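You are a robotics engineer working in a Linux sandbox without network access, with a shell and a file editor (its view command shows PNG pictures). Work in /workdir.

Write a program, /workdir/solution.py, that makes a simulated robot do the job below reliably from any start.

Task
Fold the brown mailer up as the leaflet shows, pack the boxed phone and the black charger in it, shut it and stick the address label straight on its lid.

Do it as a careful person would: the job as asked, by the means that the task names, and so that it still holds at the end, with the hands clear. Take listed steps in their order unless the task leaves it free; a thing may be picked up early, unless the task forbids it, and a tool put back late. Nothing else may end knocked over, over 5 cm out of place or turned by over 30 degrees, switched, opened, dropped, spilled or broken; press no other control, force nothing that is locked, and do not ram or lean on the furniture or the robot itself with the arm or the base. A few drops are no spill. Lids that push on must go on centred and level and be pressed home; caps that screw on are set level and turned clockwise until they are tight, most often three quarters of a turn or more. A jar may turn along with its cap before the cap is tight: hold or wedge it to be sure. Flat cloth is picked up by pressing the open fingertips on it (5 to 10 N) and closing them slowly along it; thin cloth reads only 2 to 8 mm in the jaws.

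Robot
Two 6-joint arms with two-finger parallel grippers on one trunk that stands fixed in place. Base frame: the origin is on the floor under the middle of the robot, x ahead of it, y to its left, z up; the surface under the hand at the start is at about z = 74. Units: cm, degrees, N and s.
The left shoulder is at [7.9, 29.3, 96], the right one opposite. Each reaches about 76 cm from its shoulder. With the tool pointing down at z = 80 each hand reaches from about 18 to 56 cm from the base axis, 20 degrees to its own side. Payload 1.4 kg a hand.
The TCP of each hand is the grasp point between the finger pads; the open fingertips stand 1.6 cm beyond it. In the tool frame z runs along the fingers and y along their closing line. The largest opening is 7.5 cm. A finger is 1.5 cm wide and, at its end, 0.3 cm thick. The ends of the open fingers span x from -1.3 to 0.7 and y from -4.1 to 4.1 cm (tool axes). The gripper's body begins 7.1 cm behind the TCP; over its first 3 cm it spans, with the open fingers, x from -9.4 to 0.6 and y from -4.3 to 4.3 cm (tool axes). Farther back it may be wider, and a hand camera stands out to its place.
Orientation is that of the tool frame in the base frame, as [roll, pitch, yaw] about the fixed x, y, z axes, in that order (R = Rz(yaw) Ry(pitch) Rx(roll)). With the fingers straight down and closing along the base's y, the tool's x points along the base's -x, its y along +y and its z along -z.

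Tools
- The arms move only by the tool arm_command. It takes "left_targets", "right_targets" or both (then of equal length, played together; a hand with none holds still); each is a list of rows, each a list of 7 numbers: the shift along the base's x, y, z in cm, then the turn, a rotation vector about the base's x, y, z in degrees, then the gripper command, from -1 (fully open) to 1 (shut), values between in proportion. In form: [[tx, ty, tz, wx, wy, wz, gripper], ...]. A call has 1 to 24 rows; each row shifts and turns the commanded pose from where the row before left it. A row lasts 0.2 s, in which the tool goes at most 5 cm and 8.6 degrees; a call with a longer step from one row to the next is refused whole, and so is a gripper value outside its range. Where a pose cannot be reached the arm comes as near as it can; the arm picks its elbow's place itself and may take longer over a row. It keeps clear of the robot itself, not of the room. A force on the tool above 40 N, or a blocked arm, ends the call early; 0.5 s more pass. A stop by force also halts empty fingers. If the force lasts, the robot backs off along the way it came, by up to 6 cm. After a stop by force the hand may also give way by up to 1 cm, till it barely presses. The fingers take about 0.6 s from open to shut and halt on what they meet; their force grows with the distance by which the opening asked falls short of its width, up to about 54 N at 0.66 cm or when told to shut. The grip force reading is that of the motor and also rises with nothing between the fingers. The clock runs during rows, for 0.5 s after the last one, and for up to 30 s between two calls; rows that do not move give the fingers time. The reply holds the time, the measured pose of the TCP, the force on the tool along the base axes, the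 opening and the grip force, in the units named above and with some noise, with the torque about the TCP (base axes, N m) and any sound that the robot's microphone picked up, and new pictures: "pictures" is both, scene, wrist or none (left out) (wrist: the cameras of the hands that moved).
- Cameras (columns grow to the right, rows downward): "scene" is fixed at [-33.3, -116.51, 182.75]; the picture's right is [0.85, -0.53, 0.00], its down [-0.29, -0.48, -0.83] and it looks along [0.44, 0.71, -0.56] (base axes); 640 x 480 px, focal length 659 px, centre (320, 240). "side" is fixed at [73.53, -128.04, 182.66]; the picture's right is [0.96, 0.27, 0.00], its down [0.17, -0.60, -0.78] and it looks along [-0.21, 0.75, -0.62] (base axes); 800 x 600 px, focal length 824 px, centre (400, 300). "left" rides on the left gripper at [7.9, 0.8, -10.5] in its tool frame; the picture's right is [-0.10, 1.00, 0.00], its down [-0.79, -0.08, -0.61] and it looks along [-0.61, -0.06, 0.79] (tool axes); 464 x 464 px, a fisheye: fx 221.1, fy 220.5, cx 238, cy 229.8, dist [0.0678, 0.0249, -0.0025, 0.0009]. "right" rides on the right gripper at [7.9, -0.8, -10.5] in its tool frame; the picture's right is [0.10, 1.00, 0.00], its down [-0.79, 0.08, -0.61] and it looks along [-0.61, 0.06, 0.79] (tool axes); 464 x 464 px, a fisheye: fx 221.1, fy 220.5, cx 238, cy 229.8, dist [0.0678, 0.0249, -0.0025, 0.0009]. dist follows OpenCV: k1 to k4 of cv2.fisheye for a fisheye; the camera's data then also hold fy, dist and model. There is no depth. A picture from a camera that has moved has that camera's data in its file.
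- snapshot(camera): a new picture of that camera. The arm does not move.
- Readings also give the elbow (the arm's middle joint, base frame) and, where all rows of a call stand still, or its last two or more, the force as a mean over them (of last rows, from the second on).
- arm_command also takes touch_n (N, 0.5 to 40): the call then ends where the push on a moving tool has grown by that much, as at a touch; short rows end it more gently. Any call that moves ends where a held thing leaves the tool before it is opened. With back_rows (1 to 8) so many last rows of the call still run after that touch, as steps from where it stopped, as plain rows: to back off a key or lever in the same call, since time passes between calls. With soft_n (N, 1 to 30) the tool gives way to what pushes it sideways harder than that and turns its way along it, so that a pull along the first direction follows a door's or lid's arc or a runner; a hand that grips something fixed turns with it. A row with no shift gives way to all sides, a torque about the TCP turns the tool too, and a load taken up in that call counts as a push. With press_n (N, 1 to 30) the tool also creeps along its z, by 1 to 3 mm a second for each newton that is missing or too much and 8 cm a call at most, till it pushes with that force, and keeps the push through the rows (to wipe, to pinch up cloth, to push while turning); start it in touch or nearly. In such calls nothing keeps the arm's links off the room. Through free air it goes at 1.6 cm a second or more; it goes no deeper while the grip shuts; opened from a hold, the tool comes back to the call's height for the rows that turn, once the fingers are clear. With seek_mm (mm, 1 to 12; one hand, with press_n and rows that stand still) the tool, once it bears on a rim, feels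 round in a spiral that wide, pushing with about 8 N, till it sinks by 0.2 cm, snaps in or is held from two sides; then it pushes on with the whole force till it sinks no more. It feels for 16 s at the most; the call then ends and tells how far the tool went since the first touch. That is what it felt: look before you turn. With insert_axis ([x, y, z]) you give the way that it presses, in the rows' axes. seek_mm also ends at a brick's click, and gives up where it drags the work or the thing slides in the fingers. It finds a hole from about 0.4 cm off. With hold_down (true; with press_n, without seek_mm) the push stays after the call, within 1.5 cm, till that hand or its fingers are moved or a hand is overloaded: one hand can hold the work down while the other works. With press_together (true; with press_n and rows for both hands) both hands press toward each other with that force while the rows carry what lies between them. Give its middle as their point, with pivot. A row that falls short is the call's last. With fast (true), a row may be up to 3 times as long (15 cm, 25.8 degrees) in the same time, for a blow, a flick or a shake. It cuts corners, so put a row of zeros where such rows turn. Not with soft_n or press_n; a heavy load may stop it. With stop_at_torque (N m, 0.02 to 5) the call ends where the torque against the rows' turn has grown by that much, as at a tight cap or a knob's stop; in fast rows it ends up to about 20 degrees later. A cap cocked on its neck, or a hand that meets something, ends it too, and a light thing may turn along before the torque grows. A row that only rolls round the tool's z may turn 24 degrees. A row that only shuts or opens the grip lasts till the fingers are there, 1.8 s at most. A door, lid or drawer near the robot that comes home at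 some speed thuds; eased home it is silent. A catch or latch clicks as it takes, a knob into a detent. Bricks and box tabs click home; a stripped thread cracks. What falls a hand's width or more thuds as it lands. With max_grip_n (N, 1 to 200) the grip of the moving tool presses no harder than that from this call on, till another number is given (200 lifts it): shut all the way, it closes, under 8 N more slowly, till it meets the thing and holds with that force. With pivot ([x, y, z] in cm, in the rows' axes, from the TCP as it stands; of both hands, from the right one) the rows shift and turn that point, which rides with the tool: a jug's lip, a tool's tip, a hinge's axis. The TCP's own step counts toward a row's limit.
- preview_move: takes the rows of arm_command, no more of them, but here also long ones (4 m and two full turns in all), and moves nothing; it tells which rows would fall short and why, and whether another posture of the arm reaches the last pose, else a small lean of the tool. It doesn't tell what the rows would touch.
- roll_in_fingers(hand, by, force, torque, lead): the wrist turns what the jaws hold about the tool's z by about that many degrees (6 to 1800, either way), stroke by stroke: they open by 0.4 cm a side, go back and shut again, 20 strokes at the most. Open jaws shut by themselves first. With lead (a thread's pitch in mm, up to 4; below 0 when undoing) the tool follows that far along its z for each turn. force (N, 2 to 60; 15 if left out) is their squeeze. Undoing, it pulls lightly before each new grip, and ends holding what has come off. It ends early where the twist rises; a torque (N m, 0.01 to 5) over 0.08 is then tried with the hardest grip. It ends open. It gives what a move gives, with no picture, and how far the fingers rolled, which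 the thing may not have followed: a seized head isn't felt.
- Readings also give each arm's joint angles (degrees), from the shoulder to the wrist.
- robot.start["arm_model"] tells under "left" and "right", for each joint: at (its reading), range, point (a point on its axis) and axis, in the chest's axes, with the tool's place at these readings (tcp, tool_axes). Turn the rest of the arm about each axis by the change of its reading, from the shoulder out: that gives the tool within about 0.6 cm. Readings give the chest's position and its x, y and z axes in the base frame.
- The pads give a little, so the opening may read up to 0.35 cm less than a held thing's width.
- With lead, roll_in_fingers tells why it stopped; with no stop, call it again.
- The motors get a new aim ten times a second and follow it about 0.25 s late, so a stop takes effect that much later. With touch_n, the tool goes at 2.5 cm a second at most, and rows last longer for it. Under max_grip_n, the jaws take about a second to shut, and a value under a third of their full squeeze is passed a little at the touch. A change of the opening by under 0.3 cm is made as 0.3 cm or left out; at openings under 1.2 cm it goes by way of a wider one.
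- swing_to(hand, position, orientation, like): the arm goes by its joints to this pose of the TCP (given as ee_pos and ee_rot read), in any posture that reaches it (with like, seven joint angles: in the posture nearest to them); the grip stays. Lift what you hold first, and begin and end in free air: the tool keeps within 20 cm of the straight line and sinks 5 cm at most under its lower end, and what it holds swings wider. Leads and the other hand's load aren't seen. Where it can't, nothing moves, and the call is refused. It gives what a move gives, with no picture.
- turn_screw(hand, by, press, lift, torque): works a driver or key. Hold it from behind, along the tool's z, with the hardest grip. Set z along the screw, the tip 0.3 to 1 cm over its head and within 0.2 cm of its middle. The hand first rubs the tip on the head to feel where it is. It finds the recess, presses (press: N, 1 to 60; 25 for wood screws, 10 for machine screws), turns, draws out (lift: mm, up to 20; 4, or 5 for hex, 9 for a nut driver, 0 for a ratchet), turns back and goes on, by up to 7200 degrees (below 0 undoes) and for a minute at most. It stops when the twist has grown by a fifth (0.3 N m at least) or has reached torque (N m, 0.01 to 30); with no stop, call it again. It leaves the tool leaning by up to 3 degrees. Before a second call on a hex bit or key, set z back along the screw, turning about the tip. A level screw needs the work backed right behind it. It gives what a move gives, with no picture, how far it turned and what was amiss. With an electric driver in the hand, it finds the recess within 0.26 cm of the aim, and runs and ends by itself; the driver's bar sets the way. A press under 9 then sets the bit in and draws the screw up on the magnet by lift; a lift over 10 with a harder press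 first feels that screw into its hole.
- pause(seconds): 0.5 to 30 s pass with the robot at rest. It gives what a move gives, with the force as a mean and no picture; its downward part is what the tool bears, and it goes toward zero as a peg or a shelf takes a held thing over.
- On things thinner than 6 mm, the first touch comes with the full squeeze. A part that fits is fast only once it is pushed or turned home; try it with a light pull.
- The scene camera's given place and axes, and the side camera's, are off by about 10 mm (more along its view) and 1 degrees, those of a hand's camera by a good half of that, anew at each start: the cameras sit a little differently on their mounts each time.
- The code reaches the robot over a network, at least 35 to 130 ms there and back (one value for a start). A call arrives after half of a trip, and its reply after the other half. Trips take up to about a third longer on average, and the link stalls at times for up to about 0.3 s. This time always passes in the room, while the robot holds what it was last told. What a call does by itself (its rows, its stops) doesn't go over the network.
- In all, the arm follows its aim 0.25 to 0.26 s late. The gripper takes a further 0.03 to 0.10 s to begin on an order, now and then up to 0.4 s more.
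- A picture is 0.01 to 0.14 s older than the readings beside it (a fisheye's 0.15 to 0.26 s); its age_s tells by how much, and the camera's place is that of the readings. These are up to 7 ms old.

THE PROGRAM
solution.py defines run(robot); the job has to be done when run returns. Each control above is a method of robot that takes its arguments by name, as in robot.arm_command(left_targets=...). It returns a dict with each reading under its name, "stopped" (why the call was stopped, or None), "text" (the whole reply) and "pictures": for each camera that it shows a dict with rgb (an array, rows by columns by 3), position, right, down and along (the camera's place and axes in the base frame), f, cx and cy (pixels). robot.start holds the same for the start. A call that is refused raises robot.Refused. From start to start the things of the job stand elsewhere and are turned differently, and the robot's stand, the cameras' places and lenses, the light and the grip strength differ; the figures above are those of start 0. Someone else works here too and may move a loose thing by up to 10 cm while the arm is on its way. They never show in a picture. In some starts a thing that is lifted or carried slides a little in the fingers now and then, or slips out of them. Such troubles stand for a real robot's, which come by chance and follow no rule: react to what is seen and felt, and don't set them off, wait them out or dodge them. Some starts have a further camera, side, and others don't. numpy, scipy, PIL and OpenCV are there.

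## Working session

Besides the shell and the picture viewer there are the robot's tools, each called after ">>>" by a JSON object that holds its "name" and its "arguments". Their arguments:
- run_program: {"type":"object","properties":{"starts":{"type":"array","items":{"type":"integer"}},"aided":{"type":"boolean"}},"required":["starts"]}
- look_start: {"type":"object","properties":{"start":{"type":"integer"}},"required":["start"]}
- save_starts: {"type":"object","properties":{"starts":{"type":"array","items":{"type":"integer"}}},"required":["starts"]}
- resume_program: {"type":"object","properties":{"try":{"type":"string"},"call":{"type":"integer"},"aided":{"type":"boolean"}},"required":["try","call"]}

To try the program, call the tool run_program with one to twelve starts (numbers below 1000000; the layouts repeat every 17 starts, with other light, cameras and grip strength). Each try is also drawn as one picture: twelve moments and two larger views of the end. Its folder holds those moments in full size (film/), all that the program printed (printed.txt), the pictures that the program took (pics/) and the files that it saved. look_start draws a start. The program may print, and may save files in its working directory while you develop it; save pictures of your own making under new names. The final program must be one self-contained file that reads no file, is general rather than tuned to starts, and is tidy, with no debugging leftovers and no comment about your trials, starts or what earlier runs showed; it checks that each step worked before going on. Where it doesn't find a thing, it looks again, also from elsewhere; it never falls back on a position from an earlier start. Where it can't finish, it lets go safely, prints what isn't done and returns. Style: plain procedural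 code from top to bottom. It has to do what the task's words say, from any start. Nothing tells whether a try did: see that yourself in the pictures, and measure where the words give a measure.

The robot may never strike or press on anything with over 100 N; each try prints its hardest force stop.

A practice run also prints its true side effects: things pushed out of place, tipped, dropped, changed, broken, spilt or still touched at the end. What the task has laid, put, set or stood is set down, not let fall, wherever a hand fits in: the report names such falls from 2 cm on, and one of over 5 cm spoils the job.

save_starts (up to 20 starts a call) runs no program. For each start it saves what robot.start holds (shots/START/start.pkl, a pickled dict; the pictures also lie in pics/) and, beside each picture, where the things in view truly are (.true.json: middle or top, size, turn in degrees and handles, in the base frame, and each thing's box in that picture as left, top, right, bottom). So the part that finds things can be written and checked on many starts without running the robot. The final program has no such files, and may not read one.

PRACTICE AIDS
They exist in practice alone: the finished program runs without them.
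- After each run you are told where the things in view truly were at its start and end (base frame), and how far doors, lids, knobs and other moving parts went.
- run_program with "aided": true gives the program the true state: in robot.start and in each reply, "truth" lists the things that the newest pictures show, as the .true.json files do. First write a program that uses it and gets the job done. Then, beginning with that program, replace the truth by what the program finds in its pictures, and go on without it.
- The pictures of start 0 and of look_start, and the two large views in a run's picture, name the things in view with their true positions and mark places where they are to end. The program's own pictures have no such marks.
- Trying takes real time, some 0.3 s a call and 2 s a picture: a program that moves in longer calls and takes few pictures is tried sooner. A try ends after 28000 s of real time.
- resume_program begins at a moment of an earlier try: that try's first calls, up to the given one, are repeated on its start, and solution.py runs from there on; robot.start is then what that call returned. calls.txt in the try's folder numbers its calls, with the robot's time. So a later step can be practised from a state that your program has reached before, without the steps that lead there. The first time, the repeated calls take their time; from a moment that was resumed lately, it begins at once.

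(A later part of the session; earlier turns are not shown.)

```bash
cd /workdir; cat src/p7_fold.py
```

```text
from p6_handle import *


# ---------------------------------------------------------------- folding the box
# A crease springs back to about half of the furthest that it has been bent, so what has to stay
# up by itself is first folded flat.

SIDE_U, SIDE_LEAN = -0.7, 26


def fold(name):
    return S.mailer.folds.get(name, 0)


def fold_back_ear(hand):
    """Lifts the flat ear's edge by the friction of a finger's pad, then pushes the ear over and flat."""
    def pose(out, height, tilt, force=None):
        return aim(hand, (7.8, EAR_V + out, height), lean(12, tilt), opening=5, finger=OUT, force=force)

    origin, axes = mirrored(OTHER[hand])
    reach = np.linalg.norm((origin + axes @ (8, 6, 0) - S.arm[OTHER[hand]].points[0])[:2])
    press({OTHER[hand]: ((8, 6, CARD), lean(np.clip(1.6 * (reach - 41), 15, 38), 10))}, 12)
    travel({hand: [above(pose(6.5, 0, 15), 10), above(pose(6.5, 0, 15), 3)]})
    if fold(hand + ' back ear') < 12:
        go(hand, pose(6.5, 0, 15), pose(6.5, 0, 15, (0, 0, -4)), speed=1, rest=1)
        go(hand, pose(5.07, 0, 15, (0, -2, -4)), pose(5.07, 0, 15, (0, -8, -3)), speed=1, rest=1)
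        flick = []
        for angle in (14, 28, 42, 55):
            c, s = cos_sin(angle)
            flick.append(pose(5.07 * c, 5.07 * s + 0.7, 15 - 0.4 * angle, (0, -8 * c, -5.6 * s)))
        go(hand, *flick, speed=4.9, turn=8.5)
        go(hand, pose(7, 5, 25), pose(6.3, 1, 25))
    way = [pose(6.3, 0.3, 25), pose(4.2, 0.5, 25), pose(3.3, 1.2, 25, (0, -2, 0))]
    for angle in range(40, 161, 20):
        c, s = cos_sin(angle)
        way.append(pose(3.6 * c, 3.6 * s + CARD, 25 - 0.06 * angle, (0, -1.5 * s, 1.5 * c)))
    go(hand, *way, pose(-3.6, 0.6, 15, (0, 0, -8)), speed=1.5, rest=1)
    go(hand, pose(-3.6, 0.9, 15), pose(-1, 6, 15), pose(2, 9, 15))


def back_ear_stands(hand):
    name = hand + ' back ear'
    return 72 < look([{name: 90}], {name: (0, 120)})[name] < 115


def back_ear_pose(hand, angle, tilt, opening=0., push=0.):
    """Jaws round the standing back ear, when the back wall is at this angle."""
    c, s = cos_sin(angle)
    point = (DEPTH + 3.3 * c - 2.9 * s, EAR_V, CARD / 2 + 3.3 * s + 2.9 * c)
    return aim(hand, point, lean(tilt, 0), opening=opening, force=-UP * push)


def take_back_ear(hand, angle, tilt):
    travel({hand: [above(back_ear_pose(hand, angle, tilt + 8, 4.5), 7)]})
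    go(hand, back_ear_pose(hand, angle, tilt, 4.5), rest=1)
    grip(hand, 0, max_grip_n=200)
    if read_opening(hand) < 0.08:
        raise Trouble(f'the {hand} back ear is not in the fingers')


def slide_blank(hand):
    """Takes the blank by a standing ear and slides it to its place."""
    park(OTHER[hand])
    take_back_ear(hand, fold('back'), 14)
    way = []
    for pose in slide_way(S.mailer, S.place):
        S.mailer = moved(pose, **S.mailer.folds)
        way.append(back_ear_pose(hand, fold('back'), 14, push=0.5))
    go(hand, *way, speed=1.5, turn=3, rest=2)
    let_go(hand)


def out_of_place(distance, angle):
    return np.linalg.norm(S.mailer.origin - S.place.origin) > distance or abs(heading(S.mailer.axes)) > angle


def blank_in_place():
    look()
    return not out_of_place(2, 5)


def keep_in_place():
    if out_of_place(3.5, 9):
        slide_blank('right')
        look()


def turn_back_wall(hand, angles, upright, push=3.):
    """Turns the back wall by the ear in the jaws; the fingers point straight down at the angle `upright`."""
    go(hand, *[back_ear_pose(hand, angle, angle - upright, push=push) for angle in angles], rest=2)


def crease_back_wall():
    """Bends the back wall for good, so that the lid's weight can tip the front of the blank up."""
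    keep_in_place()
    start = fold('back')
    take_back_ear('right', start, 1)
    turn_back_wall('right', np.linspace(start, start + 54 - fold('base'), 9), start - 1)
    turn_back_wall('right', start + vec(45, 36, 27, 19), start - 1, 1)
    let_go('right')


def back_wall_creased():
    folds = look([{'base': 0, 'back': 19}], {'base': (0, 32), 'back': (0, 32)})
    return folds['base'] + folds['back'] > 12


def push_front_wall(end):
    """The left hand's near finger pushes the front wall round its crease, as hard as that takes."""
    def pose(angle, force=None):
        c, s = cos_sin(angle)
        point = (-DEPTH - 4.6 * c - 0.3 * s, 3.5, 0.45 + 4.6 * s - 0.3 * c)
        return aim('left', point, lean(24 * ramp(angle, 178, 30), 28), OUT, OPEN - 1.5 * ramp(angle, 60, 110), FRONT, force)

    angle, push = -99, 2.
    for _ in range(24):
        u, _, z = fingertip('left', FRONT)
        before, angle = angle, np.degrees(np.arctan2(z - 0.45, -DEPTH - u)) + 4
        if angle > end - 4 or push == 12 and angle < before + 1:
            break
        push = np.clip(push + 0.2 * (14 - angle + before), 2, 12)
        c, s = cos_sin(angle)
        go('left', pose(min(angle + 14, end), (push * s, 0, push * c)), speed=1.2)
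    if end > 150:
        go('left', pose(178, (0, 0, -11)), speed=1, rest=1)
    go('left', *[pose(back) for back in np.arange(min(angle, 170), 0.57 * end - 30, -15)], speed=2)
    go('left', shifted(S.command['left'], S.mailer.axes[:, 0] * -1.5 - S.command['left'][1][:, 2] * 4))


def lift_front_wall():
    """Pressing the creased back wall down tips the front up. A finger goes under the front wall and
    keeps it up while the base is pressed down again."""
    def under(distance, depth, tilt, push=0.):
        c, s = cos_sin(tipped)
        point = (DEPTH - distance * c - depth * s, 3.5, max(distance * s - depth * c, 0.6))
        return aim('left', point, lean(tilt, 28), OUT, OPEN, FRONT, vec(push, 0, push))

    def on_base(angle, push=0.):
        c, s = cos_sin(angle)
        return aim('right', (DEPTH - 7.6 * c, 0.5, CARD + 7.6 * s), lean(5, 28), force=-UP * push)

    keep_in_place()
    tipped = fold('base') + fold('back')
    press({'right': ((8.5, 0.5, CARD), lean(8, 24))}, 4)
    travel({'left': [above(under(18.6, 1.8, 7), 9), under(18.6, 1.8, 7)]})
    go('left', under(16.5, 2.4, 18), under(14.3, 2.6, 28), speed=1, rest=1)
    rise('right', height=7)
    travel({'right': [above(on_base(tipped), 5), above(on_base(tipped), 1.5)]})
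    for share, push, backing in ((0.8, 1, 0), (0.5, 4, 1.5), (0.2, 7, 3), (0, 13, 4)):
        move({'right': [on_base(tipped * share, push)], 'left': [under(14.3, 2.6, 28, backing)]}, speed=0.6)
    push_front_wall(95)


def front_wall_lifted():
    return look([{'front': 40}], {'front': (0, 70)})['front'] > 24


def fold_front_wall():
    keep_in_place()
    press({'right': ((2.8, 0.5, CARD), lean(5, 28))}, 14)
    c, s = cos_sin(fold('front'))
    outside = aim('left', (-DEPTH - 6.5 * c - 1.8, 3.5, 4.6 * s - 0.8), lean(12, 28), OUT, OPEN, FRONT)
    travel({'left': [above(outside, 9), outside]})
    push_front_wall(170)


def front_wall_stands():
    ears = {hand + ' front ear': (-50, 10) for hand in HANDS}
    folds = look([{'front': 88, **dict.fromkeys(ears, -35)}, {'front': 40}], {'front': (0, 110), **ears})
    return 80 < folds['front'] < 110


def fold_front_ear(hand):
    """Turns the ear of the standing front wall inward in the jaws, then pinches it flat on the wall."""
    def gripped(angle, opening, jaws=None, radius=3.9):
        (c, s), (jaw_c, jaw_s) = cos_sin(angle), cos_sin(angle if jaws is None else jaws)
        point = vec(-DEPTH, EAR_V, CARD / 2) + wall @ (radius * s, radius * c, 3.4)
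        return aim(hand, point, wall @ -UP, wall @ (-jaw_s, -jaw_c, 0), opening, (-jaw_c, jaw_s, 0))

    def swept(angle, opening, push=0.):
        c, s = cos_sin(angle)
        point = (-DEPTH + 3.3 * s - 0.9 * max(c, 0) - 0.2 * min(c, 0), EAR_V + 3.3 * c + 1.8 * s * s, 3.4)
        return aim(hand, point, lean(0, 22), OUT, opening, BACK, vec(c, -s, 0) * push)

    keep_in_place()
    wall = rot_y(fold('front') - 90)
    press({OTHER[hand]: ((-0.5, 13, CARD), lean(12, 8))}, 12)
    if fold(hand + ' front ear') < 62:
        closing = [gripped(angle, opening, 35, 3.6) for angle, opening in zip(
            (-62, -45, -30, -15, 0, 8, 15, 25, 35), (OPEN, 7, 6, 5, 4, 3, 2, 1, 0.5))]
        clear = shifted(closing[0], closing[0][1][:, 0] * 1.8)
        travel({hand: [above(clear, 9), above(clear, 4)]})
        go(hand, clear, speed=1.5)
        go(hand, *closing, speed=1, rest=1, max_grip_n=25)
        go(hand, gripped(35, 0), rest=3)
        go(hand, *[gripped(angle, 0) for angle in range(50, 151, 10)], rest=1)
        go(hand, *[gripped(angle, 0) for angle in range(140, 89, -10)])
        go(hand, gripped(90, 3), gripped(90, 3), above(gripped(90, 3), 6), max_grip_n=200)
    go(hand, above(swept(60, 7), 7), swept(60, 7))
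    closing = zip((80, 100, 120, 135, 150, 165), (7, 7, 6, 4.5, 3, 2))
    go(hand, *[swept(angle, opening, 1) for angle, opening in closing], speed=0.8, rest=1)
    go(hand, aim(hand, (0.15 - DEPTH, 6.2, 3.4), lean(0, 22), OUT), speed=0.5, rest=4, max_grip_n=200)
    go(hand, *[swept(angle, opening) for angle, opening in ((165, 2), (140, 4), (120, 6), (90, 7))], speed=1)
    go(hand, above(swept(80, 7), 7), speed=2)


def front_ear_stands(hand):
    name = hand + ' front ear'
    return look([{name: 92}], {name: (-50, 110)})[name] > 80


def hold_back_wall_up():
    """Leaves the left hand holding the back wall upright by its ear. The right wrist starts the turn,
    and while both hands hold, they slide the box to where its sides have room."""
    if holds('left'):
        return
    start = fold('back')
    take_back_ear('right', start, -2)
    turn_back_wall('right', np.linspace(start, 50, 9), start + 2)
    take_back_ear('left', 50, 2)
    S.mailer = moved(S.side_place, **{**S.mailer.folds, 'base': 0, 'back': 50})
    move({'right': [back_ear_pose('right', 50, 48 - start, push=2)], 'left': [back_ear_pose('left', 50, 2, push=2)]},
         speed=1.2, turn=3, rest=1)
    let_go('right')
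    turn_back_wall('left', np.linspace(50, 88, 7), 48)
    S.holder = 'left'
    look([{'back': 88}], {'back': (70, 100)})


def square_front_wall():
    """Pushes the front wall in till its ears stand on the base, so that the sides' rims fit over them."""
    def pose(gap):
        return aim('right', (-DEPTH - gap, 5, 5), lean(-6, 28), OUT)

    travel({'right': [above(pose(4), 7), pose(4)]})
    go('right', pose(1.5), pose(-0.1), speed=0.8, rest=1)
    go('right', pose(3), above(pose(3), 6), speed=1.5)


def astride(hand, z, opening, v=9.5, push=0.):
    """Jaws round a side wall, clear of both the front wall and the lid."""
    return aim(hand, (SIDE_U, v, z), lean(SIDE_LEAN, 0), opening=opening, force=-UP * push)


def hold_wall(hand):
    if not holds(hand):
        travel({hand: [above(astride(hand, 3.6, 4), 7)]})
        go(hand, astride(hand, 3.6, 4), rest=1)
        grip(hand, 0, max_grip_n=200)
    go(hand, astride(hand, 3.6, 0, push=4), speed=1, rest=1)
    S.holder = hand


def side_pose(hand, v, z, tilt, opening, force=None):
    """The inner fingertip on a point over the middle of a side, the fingers leaning inward."""
    return aim(hand, (SIDE_U, v, z), lean(SIDE_LEAN / cos_sin(tilt)[0] ** 0.8, tilt), FRONT, opening, IN, force)


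def raise_side(hand, rock):
    """The other hand rocks the box so that the fingertips get under the side, which they then push up
    while the box is borne down again."""
    def pose(angle, radius, tilt, opening):
        c, s = cos_sin(angle)
        return side_pose(hand, WIDTH + radius * c, radius * s, tilt, opening, vec(0, -s, c))

    holder = OTHER[hand]
    origin, axes = mirrored(holder)
    v, z = vec(*cos_sin(rock - 2)) * (23.42 + WIDTH) - (WIDTH, 1.9)
    rise(hand)
    travel({hand: [side_pose(hand, v + 2.5, 16, 35, 0)]})
    level, height = bearing_on(holder, origin + axes @ (2, -WIDTH, 0), -UP * 4), fingertip(holder)[2]
    go(holder, turned(S.command[holder], origin + axes[:, 1] * WIDTH, axes[:, 0] * rock * SIDE[hand]), turn=4, rest=1)
    if fingertip(holder)[2] < height - 0.8:
        S.holder = None
        raise Trouble('the box slipped in the fingers')
    travel({hand: [side_pose(hand, v + 2.5, z, 35, 0)]})
    go(hand, side_pose(hand, v - 1.5, z, 35, 0), speed=1.2, rest=1)
    move({hand: [pose(angle, 11.3, 40, 0) for angle in np.linspace(5 + 2 * rock, 48, 4)], holder: [level]},
         speed=1.2, turn=4, rest=1)
    go(hand, pose(58, 11.3, 48, 3.5), pose(74, 10.9, 52, 6), speed=1.2)


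def roll_side(hand):
    """Rolls the side's outer half in over the ears while the outer finger backs the wall. The inner finger
    first draws the narrow rim over, then rides up so that the tabs clear the base."""
    def pose(angle, radius, tilt, push, pull=0.):
        c, s = cos_sin(angle)
        v, z = 9.5 + radius * c + 0.45 * s, 6.65 + radius * s - 0.45 * c
        return side_pose(hand, v, z, tilt, min(7, (10.2 - v) / cos_sin(tilt)[0] + 5 * ramp(angle, 150, 100)),
                         vec(0, -s, c) * push + vec(0, c, s) * pull)

    S.heard = ''
    go(hand, pose(100, 4.3, 55, 2), pose(120, 4, 55, 3), pose(135, 3.8, 52, 3), pose(150, 3.8, 46, 3),
       pose(165, 4, 40, 3), pose(180, 4.5, 32, 3, 1), speed=1.2, rest=1)
    if np.linalg.norm(S.reading[hand + '_contact_force']) > 11:
        raise Trouble(f'the {hand} side does not roll over')
    go(hand, pose(195, 5.2, 22, 2, 1), pose(210, 5.7, 12, 1.5), pose(225, 5.7, 5, 1, -1), pose(240, 5.6, 0, 0, -2),
       speed=0.8, rest=1, max_grip_n=200)


def clicked():
    return S.heard.count('click') > 1


def lock_side(hand):
    """Pinches the rolled wall flat, then pushes down and slackens the grip: the sliding fingers drag
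    the tabs into their slots."""
    for slack in (0, 0.05, -0.05, 0, 0.1, -0.1):
        if read_opening(hand) > 1.15:
            go(hand, astride(hand, 1.3, 2.8, 8.7), astride(hand, 1.4, 1.9, 9.1), astride(hand, 1.7, 0), speed=0.2, rest=4)
        else:
            go(hand, astride(hand, 2.6, 1.3), speed=1, rest=2)
            grip(hand, 0)
        thickness = read_opening(hand)
        if thickness < 0.5:
            raise Trouble(f'the {hand} side is not in the fingers')
        if not clicked() and thickness < 1.15:
            go(hand, astride(hand, 0.6, 0), speed=1, rest=1)
            go(hand, astride(hand, 0.6, thickness + slack), rest=4)
        if clicked():
            break


def fold_side(hand):
    if hand == 'right':
        hold_back_wall_up()
        square_front_wall()
    else:
        hold_wall('right')
    if fold(hand + ' wall') > 75 and fold(hand + ' liner') > 85:
        travel({hand: [above(astride(hand, 3.6, 4), 7)]})
        go(hand, astride(hand, 3.6, 4), rest=1, max_grip_n=200)
    else:
        raise_side(hand, {'right': 9, 'left': 20}[hand])
        roll_side(hand)
    lock_side(hand)
    let_go(hand)


def side_locked(hand):
    """A side whose tabs are not in their slots springs back."""
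    wall, rim, liner = (f'{hand} {part}' for part in ('wall', 'rim', 'liner'))
    locked = {wall: 90, rim: 82, liner: 98, 'front': 88, 'back': 88, hand + ' front ear': 90, hand + ' back ear': 90}
    outcomes = [locked, {wall: 50, rim: 45, liner: 60}, {wall: 40, rim: 4, liner: 4}]
    if look(outcomes, {wall: (0, 95)})[wall] < 75 or not clicked():
        return False
    S.mailer = moved(S.mailer, **locked)
    S.locked |= {name for name in locked if hand in name}
    let_go(OTHER[hand])
    return True
```

```bash
cd /workdir; cat src/p2_arm.py src/p5_survey.py
```

```text
from p1_math import *


# ---------------------------------------------------------------- the arms

JOINTS = [0, 1, 3, 4, 5, 6]
STIFFNESS = vec(72, 70, 80, 12, 10.5, 10.5)  # N m per radian
TIP = 1.6
OPEN = 7.5
STAND = vec(15.1, 86)  # the front and the top of the robot's stand
GRIPPER = np.array([(x, side * y, z, radius) for side in (1, -1) for x, y, z, radius in (
    (0.3, 4.1, -0.4, 1.7), (9.1, 0, -12.5, 1.9), (-7.6, 3.3, -7, 4.1), (-0.5, 5.1, -6, 2.5), (-3.4, 0, -13.4, 3.5),
    (-2.8, 0, -17.9, 4), (-8, 0, -11.8, 2.4))])  # the balls that the robot keeps off itself, in the tool's frame


def set_up(robot):
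    start = robot.start
    S.robot, S.reading, S.heard, S.holder, S.carried, S.locked = robot, start, '', None, None, set()
    S.arm, S.error, S.command, S.things, S.astray = {}, {}, {}, {}, dict.fromkeys(HANDS, False)
    for hand in HANDS:
        model, chest = start['arm_model'][hand], vec(*start['chest position'])
        u, _, vt = np.linalg.svd(np.array(model['tool_axes']).T)
        S.arm[hand] = SimpleNamespace(
            zero=np.array(model['at'])[JOINTS], limits=(np.array(model['range'])[JOINTS] + (1, -1)).T,
            points=np.array(model['point'])[JOINTS] + chest, axes=unit(np.array(model['axis'])[JOINTS]),
            tcp=chest + model['tcp'], R=u @ vt)
        S.error[hand] = np.zeros(15)  # joint offsets, shift of the shoulder, shift and turn of the camera
        S.command[hand] = (*read_pose(hand), read_opening(hand))


def read_pose(hand):
    roll, pitch, yaw = S.reading[hand + '_ee_rot']
    return vec(*S.reading[hand + '_ee_pos']), rot_z(yaw) @ rot_y(pitch) @ rot_x(roll)


def read_joints(hand):
    return np.array(S.reading[hand + '_joint angles'], float)[JOINTS]


def read_opening(hand):
    return float(np.clip(S.reading[hand + '_gripper_width'], 0, OPEN))


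def forward(hand, q):
    """TCP, tool frame, joint places and joint axes at these joint angles."""
    arm = S.arm[hand]
    R, t, points, axes = np.eye(3), np.zeros(3), [], []
    for point, axis, angle in zip(arm.points, arm.axes, q - arm.zero):
        points.append(R @ point + t)
        axes.append(R @ axis)
        R = R @ rot(axis * angle)
        t = points[-1] - R @ point
    return R @ arm.tcp + t, R @ arm.R, np.array(points), np.array(axes)


def inverse(hand, point, R, lever):
    """The joint readings that truly put the end of a lever in the tool's frame on a point. Where the
    joints cannot give the frame R as well, the tool leans. Also returns the misses in cm and degrees."""
    arm, offset, point = S.arm[hand], S.error[hand][:6], point - S.error[hand][6:9]
    q = arm.zero.copy()
    for weight in [15] * 20 + [3] * 15 + [1.5] * 10:
        tcp, frame, points, axes = forward(hand, q + offset)
        end, twist = tcp + frame @ lever, rotvec(R @ frame.T)
        miss = np.r_[point - end, weight * np.radians(twist)]
        if np.linalg.norm(miss) < 0.01:
            break
        J = np.r_[np.cross(axes, end - points).T, weight * axes.T]
        J[:, np.where(J.T @ miss > 0, q >= arm.limits[1], q <= arm.limits[0])] = 0
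        step = np.degrees(np.linalg.solve(J.T @ J + 0.3 * np.eye(6), J.T @ miss))
        q = np.clip(q + step * 25 / max(25, abs(step).max()), *arm.limits)
    return q, np.linalg.norm(miss[:3]), np.linalg.norm(twist)


def corrected(hand, q, p, R, error):
    """Where the tool truly is when it is read at (p, R)."""
    read, true = forward(hand, q), forward(hand, q + error[:6])
    return p + true[0] - read[0] + error[6:9], true[1] @ read[1].T @ R


def true_pose(hand):
    return corrected(hand, read_joints(hand), *read_pose(hand), S.error[hand])


def wound_up(hand, q, point, force):
    """The joint angles to ask for so that the soft arm stands at q and pushes on a point with a force."""
    _, _, points, axes = forward(hand, q + S.error[hand][:6])
    torque = np.cross(axes, point - points) @ force / 100
    return np.clip(q + np.degrees(torque / STIFFNESS), *S.arm[hand].limits)


def goal(hand, point, R, opening=0., finger=0., force=None, give=22):
    """The command that puts a fingertip (finger = 1 or -1 along the tool's y, 0 for between the two)
    on a point, pushing with `force`. The tool leans by up to `give` degrees if it must."""
    q, miss, lean = inverse(hand, point, R, vec(0, finger * opening / 2, TIP))
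    if miss > 0.5 or lean > give:
        raise Trouble(f'the {hand} hand cannot reach {np.round(point)}')
    return *forward(hand, q if force is None else wound_up(hand, q, point, force))[:2], opening


def bearing_on(hand, point, force):
    """The hand's command, changed so that what it holds pushes on a point with that much more force."""
    q, (p, R, opening) = read_joints(hand), S.command[hand]
    now, then = forward(hand, q), forward(hand, wound_up(hand, q, point, force))
    return p + then[0] - now[0], then[1] @ now[1].T @ R, opening


def shifted(command, shift, opening=None):
    return command[0] + shift, command[1], command[2] if opening is None else opening


def turned(command, pivot, turn):
    return pivot + rot(turn) @ (command[0] - pivot), rot(turn) @ command[1], command[2]


def stand_gap(command):
    """How far the gripper keeps from the robot's own stand."""
    centres = command[0] + GRIPPER[:, :3] @ command[1].T
    beyond = centres[:, ::2] - STAND
    return (np.linalg.norm(np.maximum(beyond, 0), axis=1) + np.minimum(beyond.max(1), 0) - GRIPPER[:, 3]).min()


def off_the_stand(command):
    for _ in range(20):
        if stand_gap(command) < 0.6:
            command = turned(command, command[0] + command[1][:, 2] * TIP, (0, 2, 0))
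    return command


def toward(start, end, distance, angle):
    """The command that leaves `start` for `end` by at most so many cm and degrees."""
    shift, twist = end[0] - start[0], rotvec(end[1] @ start[1].T)
    shift = unit(shift) * min(distance, np.linalg.norm(shift))
    twist = unit(twist) * min(angle, np.linalg.norm(twist))
    return start[0] + shift, rot(twist) @ start[1], end[2]


def apart(a, b):
    return vec(np.linalg.norm(b[0] - a[0]), np.linalg.norm(rotvec(b[1] @ a[1].T)))


def rows_along(start, way, speed, turn):
    """Commands at most `speed` cm and `turn` degrees apart that lead through a list of commands."""
    rows = []
    for a, b in zip([start] + way, way):
        count = max(1, int(np.ceil(max(apart(a, b) / (speed, turn)))))
        rows += [off_the_stand(toward(a, b, *apart(a, b) * k / count)) for k in range(1, count + 1)]
    return rows


def play(ways, options):
    """Sends one call's rows, keeps track of the commanded poses and returns how many rows ran."""
    sent, targets = {hand: [S.command[hand]] for hand in ways}, {}
    for hand, rows in sent.items():
        for wanted in ways[hand]:
            rows.append(toward(rows[-1], wanted, 4.95, 8.55))
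        targets[hand + '_targets'] = [
            [*map(float, b[0] - a[0]), *map(float, rotvec(b[1] @ a[1].T)), float(1 - 2 * b[2] / OPEN)]
            for a, b in zip(rows, rows[1:])]
    S.reading = S.robot.arm_command(**targets, **options)
    S.heard += S.reading.get('heard') or ''
    stopped = S.reading['stopped']
    short = {key.split()[0]: text for key, text in S.reading.items() if 'out of reach' in key}
    ended = re.search(r'row (\d+)', stopped or ''.join(short.values()))
    for hand, rows in sent.items():
        ran = min(int(ended[1]), len(rows) - 1) if ended else len(rows) - 1
        lack = re.search(r'short by ([\d.]+) cm and ([\d.]+)', short.get(hand, ''))
        S.command[hand] = toward(rows[ran], rows[ran - 1], float(lack[1]), float(lack[2]))[:2] + rows[ran][2:] if lack else rows[ran]
        S.astray[hand] |= hand in short
    for hand in HANDS if stopped else ():
        S.command[hand], S.astray[hand] = (*read_pose(hand), S.command[hand][2]), True
    if stopped and 'left the tool' not in stopped:
        raise Trouble(stopped)
    return ran


def move(ways, speed=3., turn=8., rest=0, **options):
    """Leads each hand through its list of commands; `rest` rows at the end stand still."""
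    ways = {hand: rows_along(S.command[hand], way, speed, turn) for hand, way in ways.items()}
    count = max(map(len, ways.values())) + rest
    ways = {hand: way + way[-1:] * (count - len(way)) for hand, way in ways.items()}
    done = 0
    while done < count:
        done += play({hand: way[done:done + 24] for hand, way in ways.items()}, options)
    for hand, way in ways.items():
        if S.astray[hand] and not S.reading['stopped'] and apart(S.command[hand], way[-1])[0] > 3:
            raise Trouble(f'the {hand} hand did not get to its place')


def travel(ways, **options):
    """A quick move that ends in free air, where what the hand sags is made up for from then on."""
    move(ways, speed=4.8, turn=8.2, rest=2, **options)
    for hand in ways:
        command, reading = S.command[hand], (*read_pose(hand), S.command[hand][2])
        lag = apart(command, reading)
        if lag[0] > 3 and not S.astray[hand]:
            raise Trouble(f'the {hand} hand is held up')
        S.command[hand] = toward(command, reading, *lag * (1 if S.astray[hand] else 0.3))
        S.astray[hand] = False


def go(hand, *way, **options):
    move({hand: list(way)}, **options)


def grip(hand, opening, **options):
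    go(hand, shifted(S.command[hand], 0, opening), rest=3, **options)
from p4_calib import *


# ---------------------------------------------------------------- poses
# Poses are written for the left hand in the mailer's frame and mirrored for the right hand.

FRONT, BACK, OUT, IN = (-1, 0, 0), (1, 0, 0), (0, 1, 0), (0, -1, 0)
ROOM = lying(0, 0, 0)


def lean(forward=0., inward=0.):
    """The way the fingers point when they lean from straight down."""
    return vec(np.tan(np.radians(forward)), -np.tan(np.radians(inward)), -1)


def mirrored(hand, frame=None):
    frame = frame or S.mailer
    return vec(*frame.origin[:2], TABLE), rot_z(heading(frame.axes)) * (1, SIDE[hand], 1)


def aim(hand, point, along, camera=FRONT, opening=0., finger=None, force=None, frame=None):
    """The command that puts a fingertip, the one toward `finger` if given, on a point."""
    origin, axes = mirrored(hand, frame)
    R = tool_axes(axes @ along, axes @ camera)
    sign = 0 if finger is None else np.sign(R[:, 1] @ axes @ finger)
    return goal(hand, origin + axes @ point, R, opening, sign, None if force is None else axes @ force)


def fingertip(hand, finger=None):
    origin, axes = mirrored(hand)
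    p, R = true_pose(hand)
    sign = 0 if finger is None else np.sign(R[:, 1] @ axes @ finger)
    return (p + R @ vec(0, sign * read_opening(hand) / 2, TIP) - origin) @ axes


def above(command, height):
    return shifted(command, UP * height)


def rise(*hands, height=14.):
    """Eases off whatever the hands push on and takes the fingertips straight up to a height."""
    here = {hand: (*read_pose(hand), S.command[hand][2]) for hand in hands}
    move({hand: [pose, above(pose, max(height - fingertip(hand)[2], 0))] for hand, pose in here.items()})


def holds(hand):
    return S.holder == hand and read_opening(hand) > 0.08


def let_go(hand):
    """Eases off, opens the jaws if there is card in them and draws them back."""
    go(hand, (*read_pose(hand), S.command[hand][2]), speed=1.5)
    if 0.08 < read_opening(hand) < 4:
        grip(hand, 4)
    go(hand, shifted(S.command[hand], UP * 2 - S.command[hand][1][:, 2] * 7))
    S.holder = None if S.holder == hand else S.holder


def press(spots, newtons):
    """Each hand comes down with shut jaws on its spot (point, way of the fingers) and stays pressing."""
    ways = {hand: [aim(hand, *spot, force=-UP * push) for push in (0, min(4, newtons), newtons)]
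            for hand, spot in spots.items()}
    travel({hand: [above(way[0], 12), above(way[0], 3)] for hand, way in ways.items()})
    move(ways, speed=0.8, rest=1)


# ---------------------------------------------------------------- the survey

OUTLOOKS = (((34, 17, 23), lean(8, 6)), ((42, 31, 24), lean(22, 0)), ((36, 31, 20), lean(12, 0)))
POSTURES = (((44, 12, 14), lean(15, 10), FRONT), ((46, 10, 12), lean(35, 0), FRONT),
            ((30, 10, 12), lean(-10, 15), FRONT), ((35, 14, 12), lean(0, 0), (-0.5, -0.8, 0)),
            ((33, 15, 14), lean(0, 20), (-0.6, 0.8, 0)), ((38, 6, 11), lean(20, 28), OUT),
            ((36, 14, 13), lean(10, 50), OUT), ((28, 6, 10), lean(15, 28), OUT))


def park(*hands):
    travel({hand: [aim(hand, *OUTLOOKS[-1], frame=ROOM)] for hand in hands})


def survey():
    """Calibrates both arms and maps the bench."""
    S.mailer, S.sightings, S.places = lying(36, 0, 0), [], []
    pictures = {hand: [] for hand in HANDS}
    for opening in (OPEN, 0):
        travel({hand: [aim(hand, *OUTLOOKS[0], opening=opening, frame=ROOM)] * 3 for hand in HANDS})
        for hand in HANDS:
            pictures[hand].append(photograph(hand))
    S.mount = {hand: fit_mount(pictures[hand]) for hand in HANDS}
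    views = []
    for hand in HANDS:
        S.error[hand][9:] = S.mount[hand][0]
    for outlook in OUTLOOKS:
        travel({hand: [aim(hand, *outlook, frame=ROOM)] for hand in HANDS})
        for hand in HANDS:
            views.append(photograph(hand))
            sight_blank(views[-1])
    for hand in HANDS:
        for posture in POSTURES:
            travel({hand: [aim(hand, *posture, frame=ROOM)]})
            sight_blank(photograph(hand))
        park(hand)
    if min(sum(sighting.hand == hand for sighting in S.sightings) for hand in HANDS) < 3:
        raise Trouble('the flat mailer was not found')
    for view in views:
        view.position, view.axes = camera_pose(view, S.error[view.hand])
    S.things = {name: max((find(name, view) for view in views), key=lambda thing: thing.score) for name in SIZE}
    S.wood = np.max([from_above(view, abs(view.tones[..., 1]) < 0.25, 0, 1.) for view in views], 0) > 0.5
    S.mat = np.max([from_above(view, view.tones[..., 2] < -0.45, 0, 1.) for view in views], 0) > 0.5


def things_found():
    return bool(S.things)
```

```bash
cd /workdir; cat src/p6_handle.py src/p9_main.py
```

```text
from p5_survey import *


# ---------------------------------------------------------------- looking at the mailer

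LOOKOUT = ((-3, 17, 19), lean(8, 6))
POSE_SLACK = vec(1.5, 1.5, 0.1, 0.3, 0.3, 5)


def moved(mailer, shift=(0, 0), turn=0., **folds):
    new = lying(*mailer.origin[:2] + shift, heading(mailer.axes) + turn)
    new.folds = {**mailer.folds, **folds}
    return new


def fold_score(views, mailer):
    score = 0
    for view in views:
        panel, points, halves, _ = placed_edges(mailer.origin, mailer.axes, mailer.folds, view.position)
        _, offsets, strength, weight = edge_marks(view, points, halves, 4)
        score += weight @ (support(offsets, strength, 1.5) - CHANCE)
    return score


def locate(views, guesses, unsure):
    """The mailer's pose and folds in these views; the folds named in `unsure` are sought over a range."""
    def fit(guess, reach):
        bent = {name: 6 for name in NAMES if name in unsure or abs(guess.folds.get(name, 0)) > 3 and name not in S.locked}
        return fit_mailer(views, guess, POSE_SLACK, VIEW_SLACK, bent, reach)

    def refold(best, cameras):
        for name, (low, high) in unsure.items():
            tries = [SimpleNamespace(**{**vars(best), 'folds': {**best.folds, name: angle}})
                     for angle in np.arange(low, high + 1, 4.)]
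            best = max(tries + [best], key=lambda guess: fold_score(cameras, guess))
        return fit(best, 8)

    found = []
    for span, turns in ((1.5, (0,)), (4.5, (-8, 0, 8)), (10.5, (-12, 0, 12))):
        offsets = np.arange(-span, span + 1, 3)
        for guess in guesses:
            starts = [guess] + [moved(guess, (x, y), turn) for x in offsets for y in offsets for turn in turns]
            found.append(refold(*max((fit(start, 16) for start in starts), key=lambda result: result[0].score))[0])
        best = max(found, key=lambda result: result.score)
        if best.match > 0.55:
            break
    return best


def look(outcomes=(), unsure=None):
    """Takes the free hands to their lookouts and finds the mailer anew. Each of the outcomes gives folds
    that may have changed. With its back wall creased, the blank rests on that or on its base."""
    guesses = [moved(S.mailer, **folds) for folds in (*outcomes, {})]
    for guess in list(guesses):
        base, back = guess.folds.get('base', 0), guess.folds.get('back', 0)
        if back > 60 and not S.locked and not holds('left'):
            base, back = 43, 0
        if 8 < base + back < 60:
            guesses += [moved(guess, base=tipped, back=base + back - tipped)
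                        for tipped in np.linspace(0, base + back, 2 + int(base + back) // 20) if abs(tipped - guess.folds.get('base', 0)) > 4]
    hands = [hand for hand in HANDS if not holds(hand)]
    square = lying(np.clip(S.mailer.origin[0], 32, 41), S.mailer.origin[1], 0)
    rise(*hands)
    for shift in (0, (-3, 3, 3), (3, 2, 2)):
        travel({hand: [aim(hand, vec(*LOOKOUT[0]) + shift, LOOKOUT[1], frame=square)] for hand in hands})
        S.views = [photograph(hand) for hand in hands]
        found = locate(S.views, guesses, unsure or {})
        if found.match > 0.45:
            S.mailer = found
            return found.folds
    raise Trouble('the mailer was not found')


# ---------------------------------------------------------------- the phone and the charger

def spot(name, hand):
    """Looks for a loose thing from above its last place, and from either side of that if need be."""
    x, y, _ = S.things[name].origin
    x = np.clip(x - 4, 30, 48)
    for aside in (0, 12, -12):
        point = (x, np.clip(SIDE[hand] * y + aside, 8, 40), 20)
        travel({hand: [aim(hand, point, lean(max(10, x - 26), 0), frame=ROOM)]})
        thing = find(name, photograph(hand))
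        if thing.score > 0.45:
            S.things[name] = thing
            return thing
    raise Trouble(f'the {name} was not found')


def grasp_pose(thing, grasp, opening, give=10):
    """The right hand's fingertips on the table on both sides of a thing."""
    turn, tilt, along = grasp
    axes = rot_z(heading(thing.axes) + turn)
    point = vec(*thing.origin[:2], TABLE + 0.25 + 0.7 * cos_sin(tilt)[1]) + axes[:, 0] * along
    return goal('right', point, axes @ tool_axes(lean(tilt, 0), FRONT), opening, give=give)


def find_grasp(name, tilts, alongs=(0,)):
    """(turn, tilt, shift along the thing) of the most upright grasp that the right arm can take."""
    thing = S.things[name]
    for along in alongs:
        for tilt in tilts:
            for turn in sorted((0, 180), key=lambda turn: abs(wrapped(heading(thing.axes) + turn - 20))):
                try:
                    pose = grasp_pose(thing, (turn, tilt, along), OPEN, give=1)
                    grasp_pose(thing, (turn, tilt - 4, along), OPEN, give=1)
                except Trouble:
                    continue
                if stand_gap(pose) > 1:
                    return turn, tilt, along
    return None


def holding(name):
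    return abs(read_opening('right') - SIZE[name][1]) < 0.7


def pick(name, tilts, alongs=(0,)):
    """Grips the phone or the charger across its width and lifts it a little; returns the grasp."""
    thing = spot(name, 'right')
    for _ in range(4):
        grasp = find_grasp(name, tilts, alongs)
        if grasp is None:
            raise Trouble(f'the {name} lies out of reach')
        pose = grasp_pose(thing, grasp, OPEN)
        travel({'right': [shifted(pose, -pose[1][:, 2] * 4 + UP * 7)]})
        seen = find(name, photograph('right'))
        S.things[name] = seen if seen.score > 0.4 else spot(name, 'right')
        change = np.linalg.norm(S.things[name].origin - thing.origin)
        twist = wrapped(heading(S.things[name].axes) - heading(thing.axes), 180)
        thing = S.things[name] = lying(*S.things[name].origin[:2], heading(thing.axes) + twist)
        if change < 1.5 and abs(twist) < 8 and seen.score > 0.4:
            break
    pose = grasp_pose(thing, grasp, OPEN)
    travel({'right': [above(pose, 4)]})
    go('right', pose, speed=1.5, rest=1)
    grip('right', 0, max_grip_n=200)
    S.carried = name, thing, grasp
    go('right', shifted(pose, UP * 3, 0), speed=1.5)
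    if not holding(name):
        raise Trouble(f'the {name} is not in the fingers')
    return grasp


def carry(pose, height=4.):
    """Takes the right hand's load to above a pose on the bench, just high enough to clear what lies there."""
    go('right', above(S.command['right'], max(height - fingertip('right')[2], 0)), speed=1.5, rest=2)
    sag = S.command['right'][0][2] - read_pose('right')[0][2]
    go('right', above(pose, height + sag), rest=1)


def put_down(name, place, grasp, height=4.):
    pose = grasp_pose(place, grasp, 0)
    carry(pose, height)
    go('right', above(pose, 3), rest=1)
    if not holding(name):
        raise Trouble(f'the {name} slipped from the fingers')
    go('right', pose, speed=1., rest=2)
    S.things[name], S.carried = place, None
    grip('right', OPEN)
    rise('right')


def area(thing, size, margin):
    local = (table_grid(0, 1.) - thing.origin) @ thing.axes
    return (abs(local[..., :2]) < size[:2] / 2 + margin).all(-1)


def best_cell(blocked, stencil, cost):
    """The (x, y) at which a stencil covers the least that is blocked, for the least cost."""
    covered = cv2.filter2D(blocked.astype(np.float32), -1, stencil.astype(np.float32))
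    grid = table_grid(0, 1.)
    return grid[np.unravel_index((covered + cost(grid[..., 0], grid[..., 1])).argmin(), covered.shape)][:2]


def set_aside(name):
    """Lays the phone or the charger where it is easy to take and clear of the work."""
    other, = {'phone', 'charger'} - {name}
    blocked = (S.zone | area(S.things[other], SIZE[other], 2.5) | ~(S.free | S.mat)) + 0.03 * S.mat
    stencil = (abs(np.stack(np.mgrid[-9:10, -9:10], -1)) <= SIZE[name][:2] / 2 + 1.5).all(-1)
    _, tilt, along = pick(name, (12, 6, 18, 0, 24, -6, 30, -12, 36, 42, 48), (0, -SIZE[name][0] / 5))
    x, y = best_cell(blocked, stencil, lambda x, y: 0.01 * np.hypot(x - 44, y + 30) + np.max(
        [x - 48 - 0.4 * min(tilt, 12), 34 - x, abs(y + 32) - 14, 0 * x], 0) ** 2)
    put_down(name, lying(x, y, 0), (0, tilt, along))


# ---------------------------------------------------------------- making room

def blank_area(mailer, margin):
    inside = panel_at((table_grid(0, 1.) - mailer.origin) @ mailer.axes) >= 0
    return cv2.dilate(inside.astype(np.uint8), disc(margin)) > 0


def slide_way(start, end):
    """Poses that lead the blank to its place, keeping away from what stands left of and behind it."""
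    poses = np.array([[*start.origin[:2], heading(start.axes)], [*end.origin[:2], heading(end.axes)]])
    corner = vec(*poses[:, :2].min(0), poses[1, 2])
    return [lying(*pose) for pose in np.r_[np.linspace(poses[0], corner, 5), np.linspace(corner, poses[1], 3)[1:]]]


def beside_ear(hand):
    """The patch of the bench over which a hand works on its back ear."""
    return moved(S.mailer, (S.mailer.axes @ (8, 16 * SIDE[hand], 0))[:2])


def ear_trouble(hand):
    """How ill a back ear lies for its arm: too far, too near or by the feeder. The right one is preferred."""
    place = beside_ear(hand).origin[:2]
    reach, room = (np.linalg.norm(place - point[:2]) for point in (S.arm[hand].points[0], S.things['label'].origin))
    return max(reach - 48, 0) + max(32 - place[0], 0) + 3 * max(18 - room, 0) + SIDE[hand]


def plan_room():
    """Chooses where to fold, near the best reach of both arms: one place for the flat blank and one
    for the box once its lid is up."""
    S.free = cv2.morphologyEx(S.wood.astype(np.uint8), cv2.MORPH_OPEN, disc(2)) > 0
    for name in ('phone', 'charger'):
        S.free |= area(S.things[name], SIZE[name], 3.5) & ~S.mat
    S.free &= ~area(S.things['label'], SIZE['label'], 0.5)
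    cells = np.stack(np.mgrid[-32:33, -32:33], -1)
    u, v = cells[..., 0], cells[..., 1]
    S.side_place = lying(*best_cell(~S.free, (abs(u) < 8) & (abs(v - 1) < 26), lambda x, y: (
        0.3 * (x - 38) ** 2 + 0.02 * y ** 2 + 9 * np.maximum(np.maximum(abs(x - 39) - 3, abs(y + 4) - 7), 0))), 0)
    blank = cv2.dilate((panel_at(cells) >= 0).astype(np.uint8), disc(1)) * (u > -9) * (u < 28)
    S.place = lying(*best_cell(~S.free, blank | ((abs(u - 10) < 7) & (v > 0) & (v < 22)), lambda x, y: (
        0.05 * (x - 37) ** 2 + 0.05 * (y - S.side_place.origin[1]) ** 2
        + 9 * np.maximum(np.maximum(abs(x - 37.5) - 4.5, abs(y + 4) - 7), 0))), 0)
    S.first = min(HANDS, key=ear_trouble)
    S.zone = blank_area(S.place, 3) | area(S.side_place, vec(14, 54), 0) | area(beside_ear(S.first), vec(10, 8), 0)
    for pose in slide_way(S.mailer, S.place):
        S.zone |= blank_area(pose, 2)


def in_the_way(name):
    return (area(S.things[name], SIZE[name], 0.5) & S.zone).any() or not find_grasp(name, PACKING_TILTS)


PACKING_TILTS = (10, 16, 22)
from p8b_label import *


# ---------------------------------------------------------------- the job

def make_room():
    plan_room()
    for name in ('charger', 'phone'):
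        if in_the_way(name):
            set_aside(name)


def room_made():
    rise(*HANDS)
    for name in ('charger', 'phone'):
        spot(name, 'right')
    look()
    return not (in_the_way('charger') or in_the_way('phone'))


def for_each(text, act, check, things=HANDS):
    return [(text.format(thing), partial(act, thing), partial(check, thing)) for thing in things]


STEPS = [
    ('find the things', survey, things_found),
    ('make room', make_room, room_made),
    ('fold a back ear', lambda: fold_back_ear(S.first), lambda: back_ear_stands(S.first)),
    ('slide the blank to its place', lambda: slide_blank(S.first), blank_in_place),
    ('fold the other back ear', lambda: fold_back_ear(OTHER[S.first]), lambda: back_ear_stands(OTHER[S.first])),
    ('crease the back wall', crease_back_wall, back_wall_creased),
    ('lift the front wall', lift_front_wall, front_wall_lifted),
    ('fold the front wall', fold_front_wall, front_wall_stands),
    *for_each('fold the {} front ear', fold_front_ear, front_ear_stands),
    *for_each('roll the {} side in', fold_side, side_locked, ('right', 'left')),
    *for_each('pack the {}', pack, packed, ('phone', 'charger')),
    *for_each('fold the {} wing', fold_wing, wing_stands),
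    ('fold the flap', fold_flap, flap_folded),
    ('tuck the flap in', tuck_flap, flap_tucked),
    ('shut the lid', shut_lid, lid_shut),
    ('turn the box', turn_box, box_turned),
    ('take the label', take_label, label_taken),
    ('lay the label on the lid', lay_label, label_on_lid),
    ('press the label on straight', press_label, label_straight),
]


def back_off():
    """Puts back what is being carried and frees the hands, but for one that holds the box."""
    if S.carried and holding(S.carried[0]):
        put_down(*S.carried, height=11)
    S.carried = None
    for hand in sorted(HANDS, key=read_opening, reverse=True):
        if not holds(hand):
            let_go(hand)


def withdraw():
    rise(*HANDS)
    park(*HANDS)


def attempt(name, action):
    """What an action returns, or False if it runs into trouble."""
    try:
        return action()
    except (Trouble, S.robot.Refused) as trouble:
        print(f'Trouble trying to {name}: {trouble}')
        return False


def carry_out(name, act, check):
    for _ in range(4):
        if attempt(name, act) is False:
            attempt('back off', back_off)
        if attempt(name, check):
            return True
    return False


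def run(robot):
    set_up(robot)
    for index, step in enumerate(STEPS):
        if not carry_out(*step):
            print('Not done:', '; '.join(name for name, _, _ in STEPS[index:]))
            S.holder = None
            attempt('let go', back_off)
            break
    else:
        print('The mailer is packed, shut and labelled.')
    attempt('take the hands away', withdraw)
```

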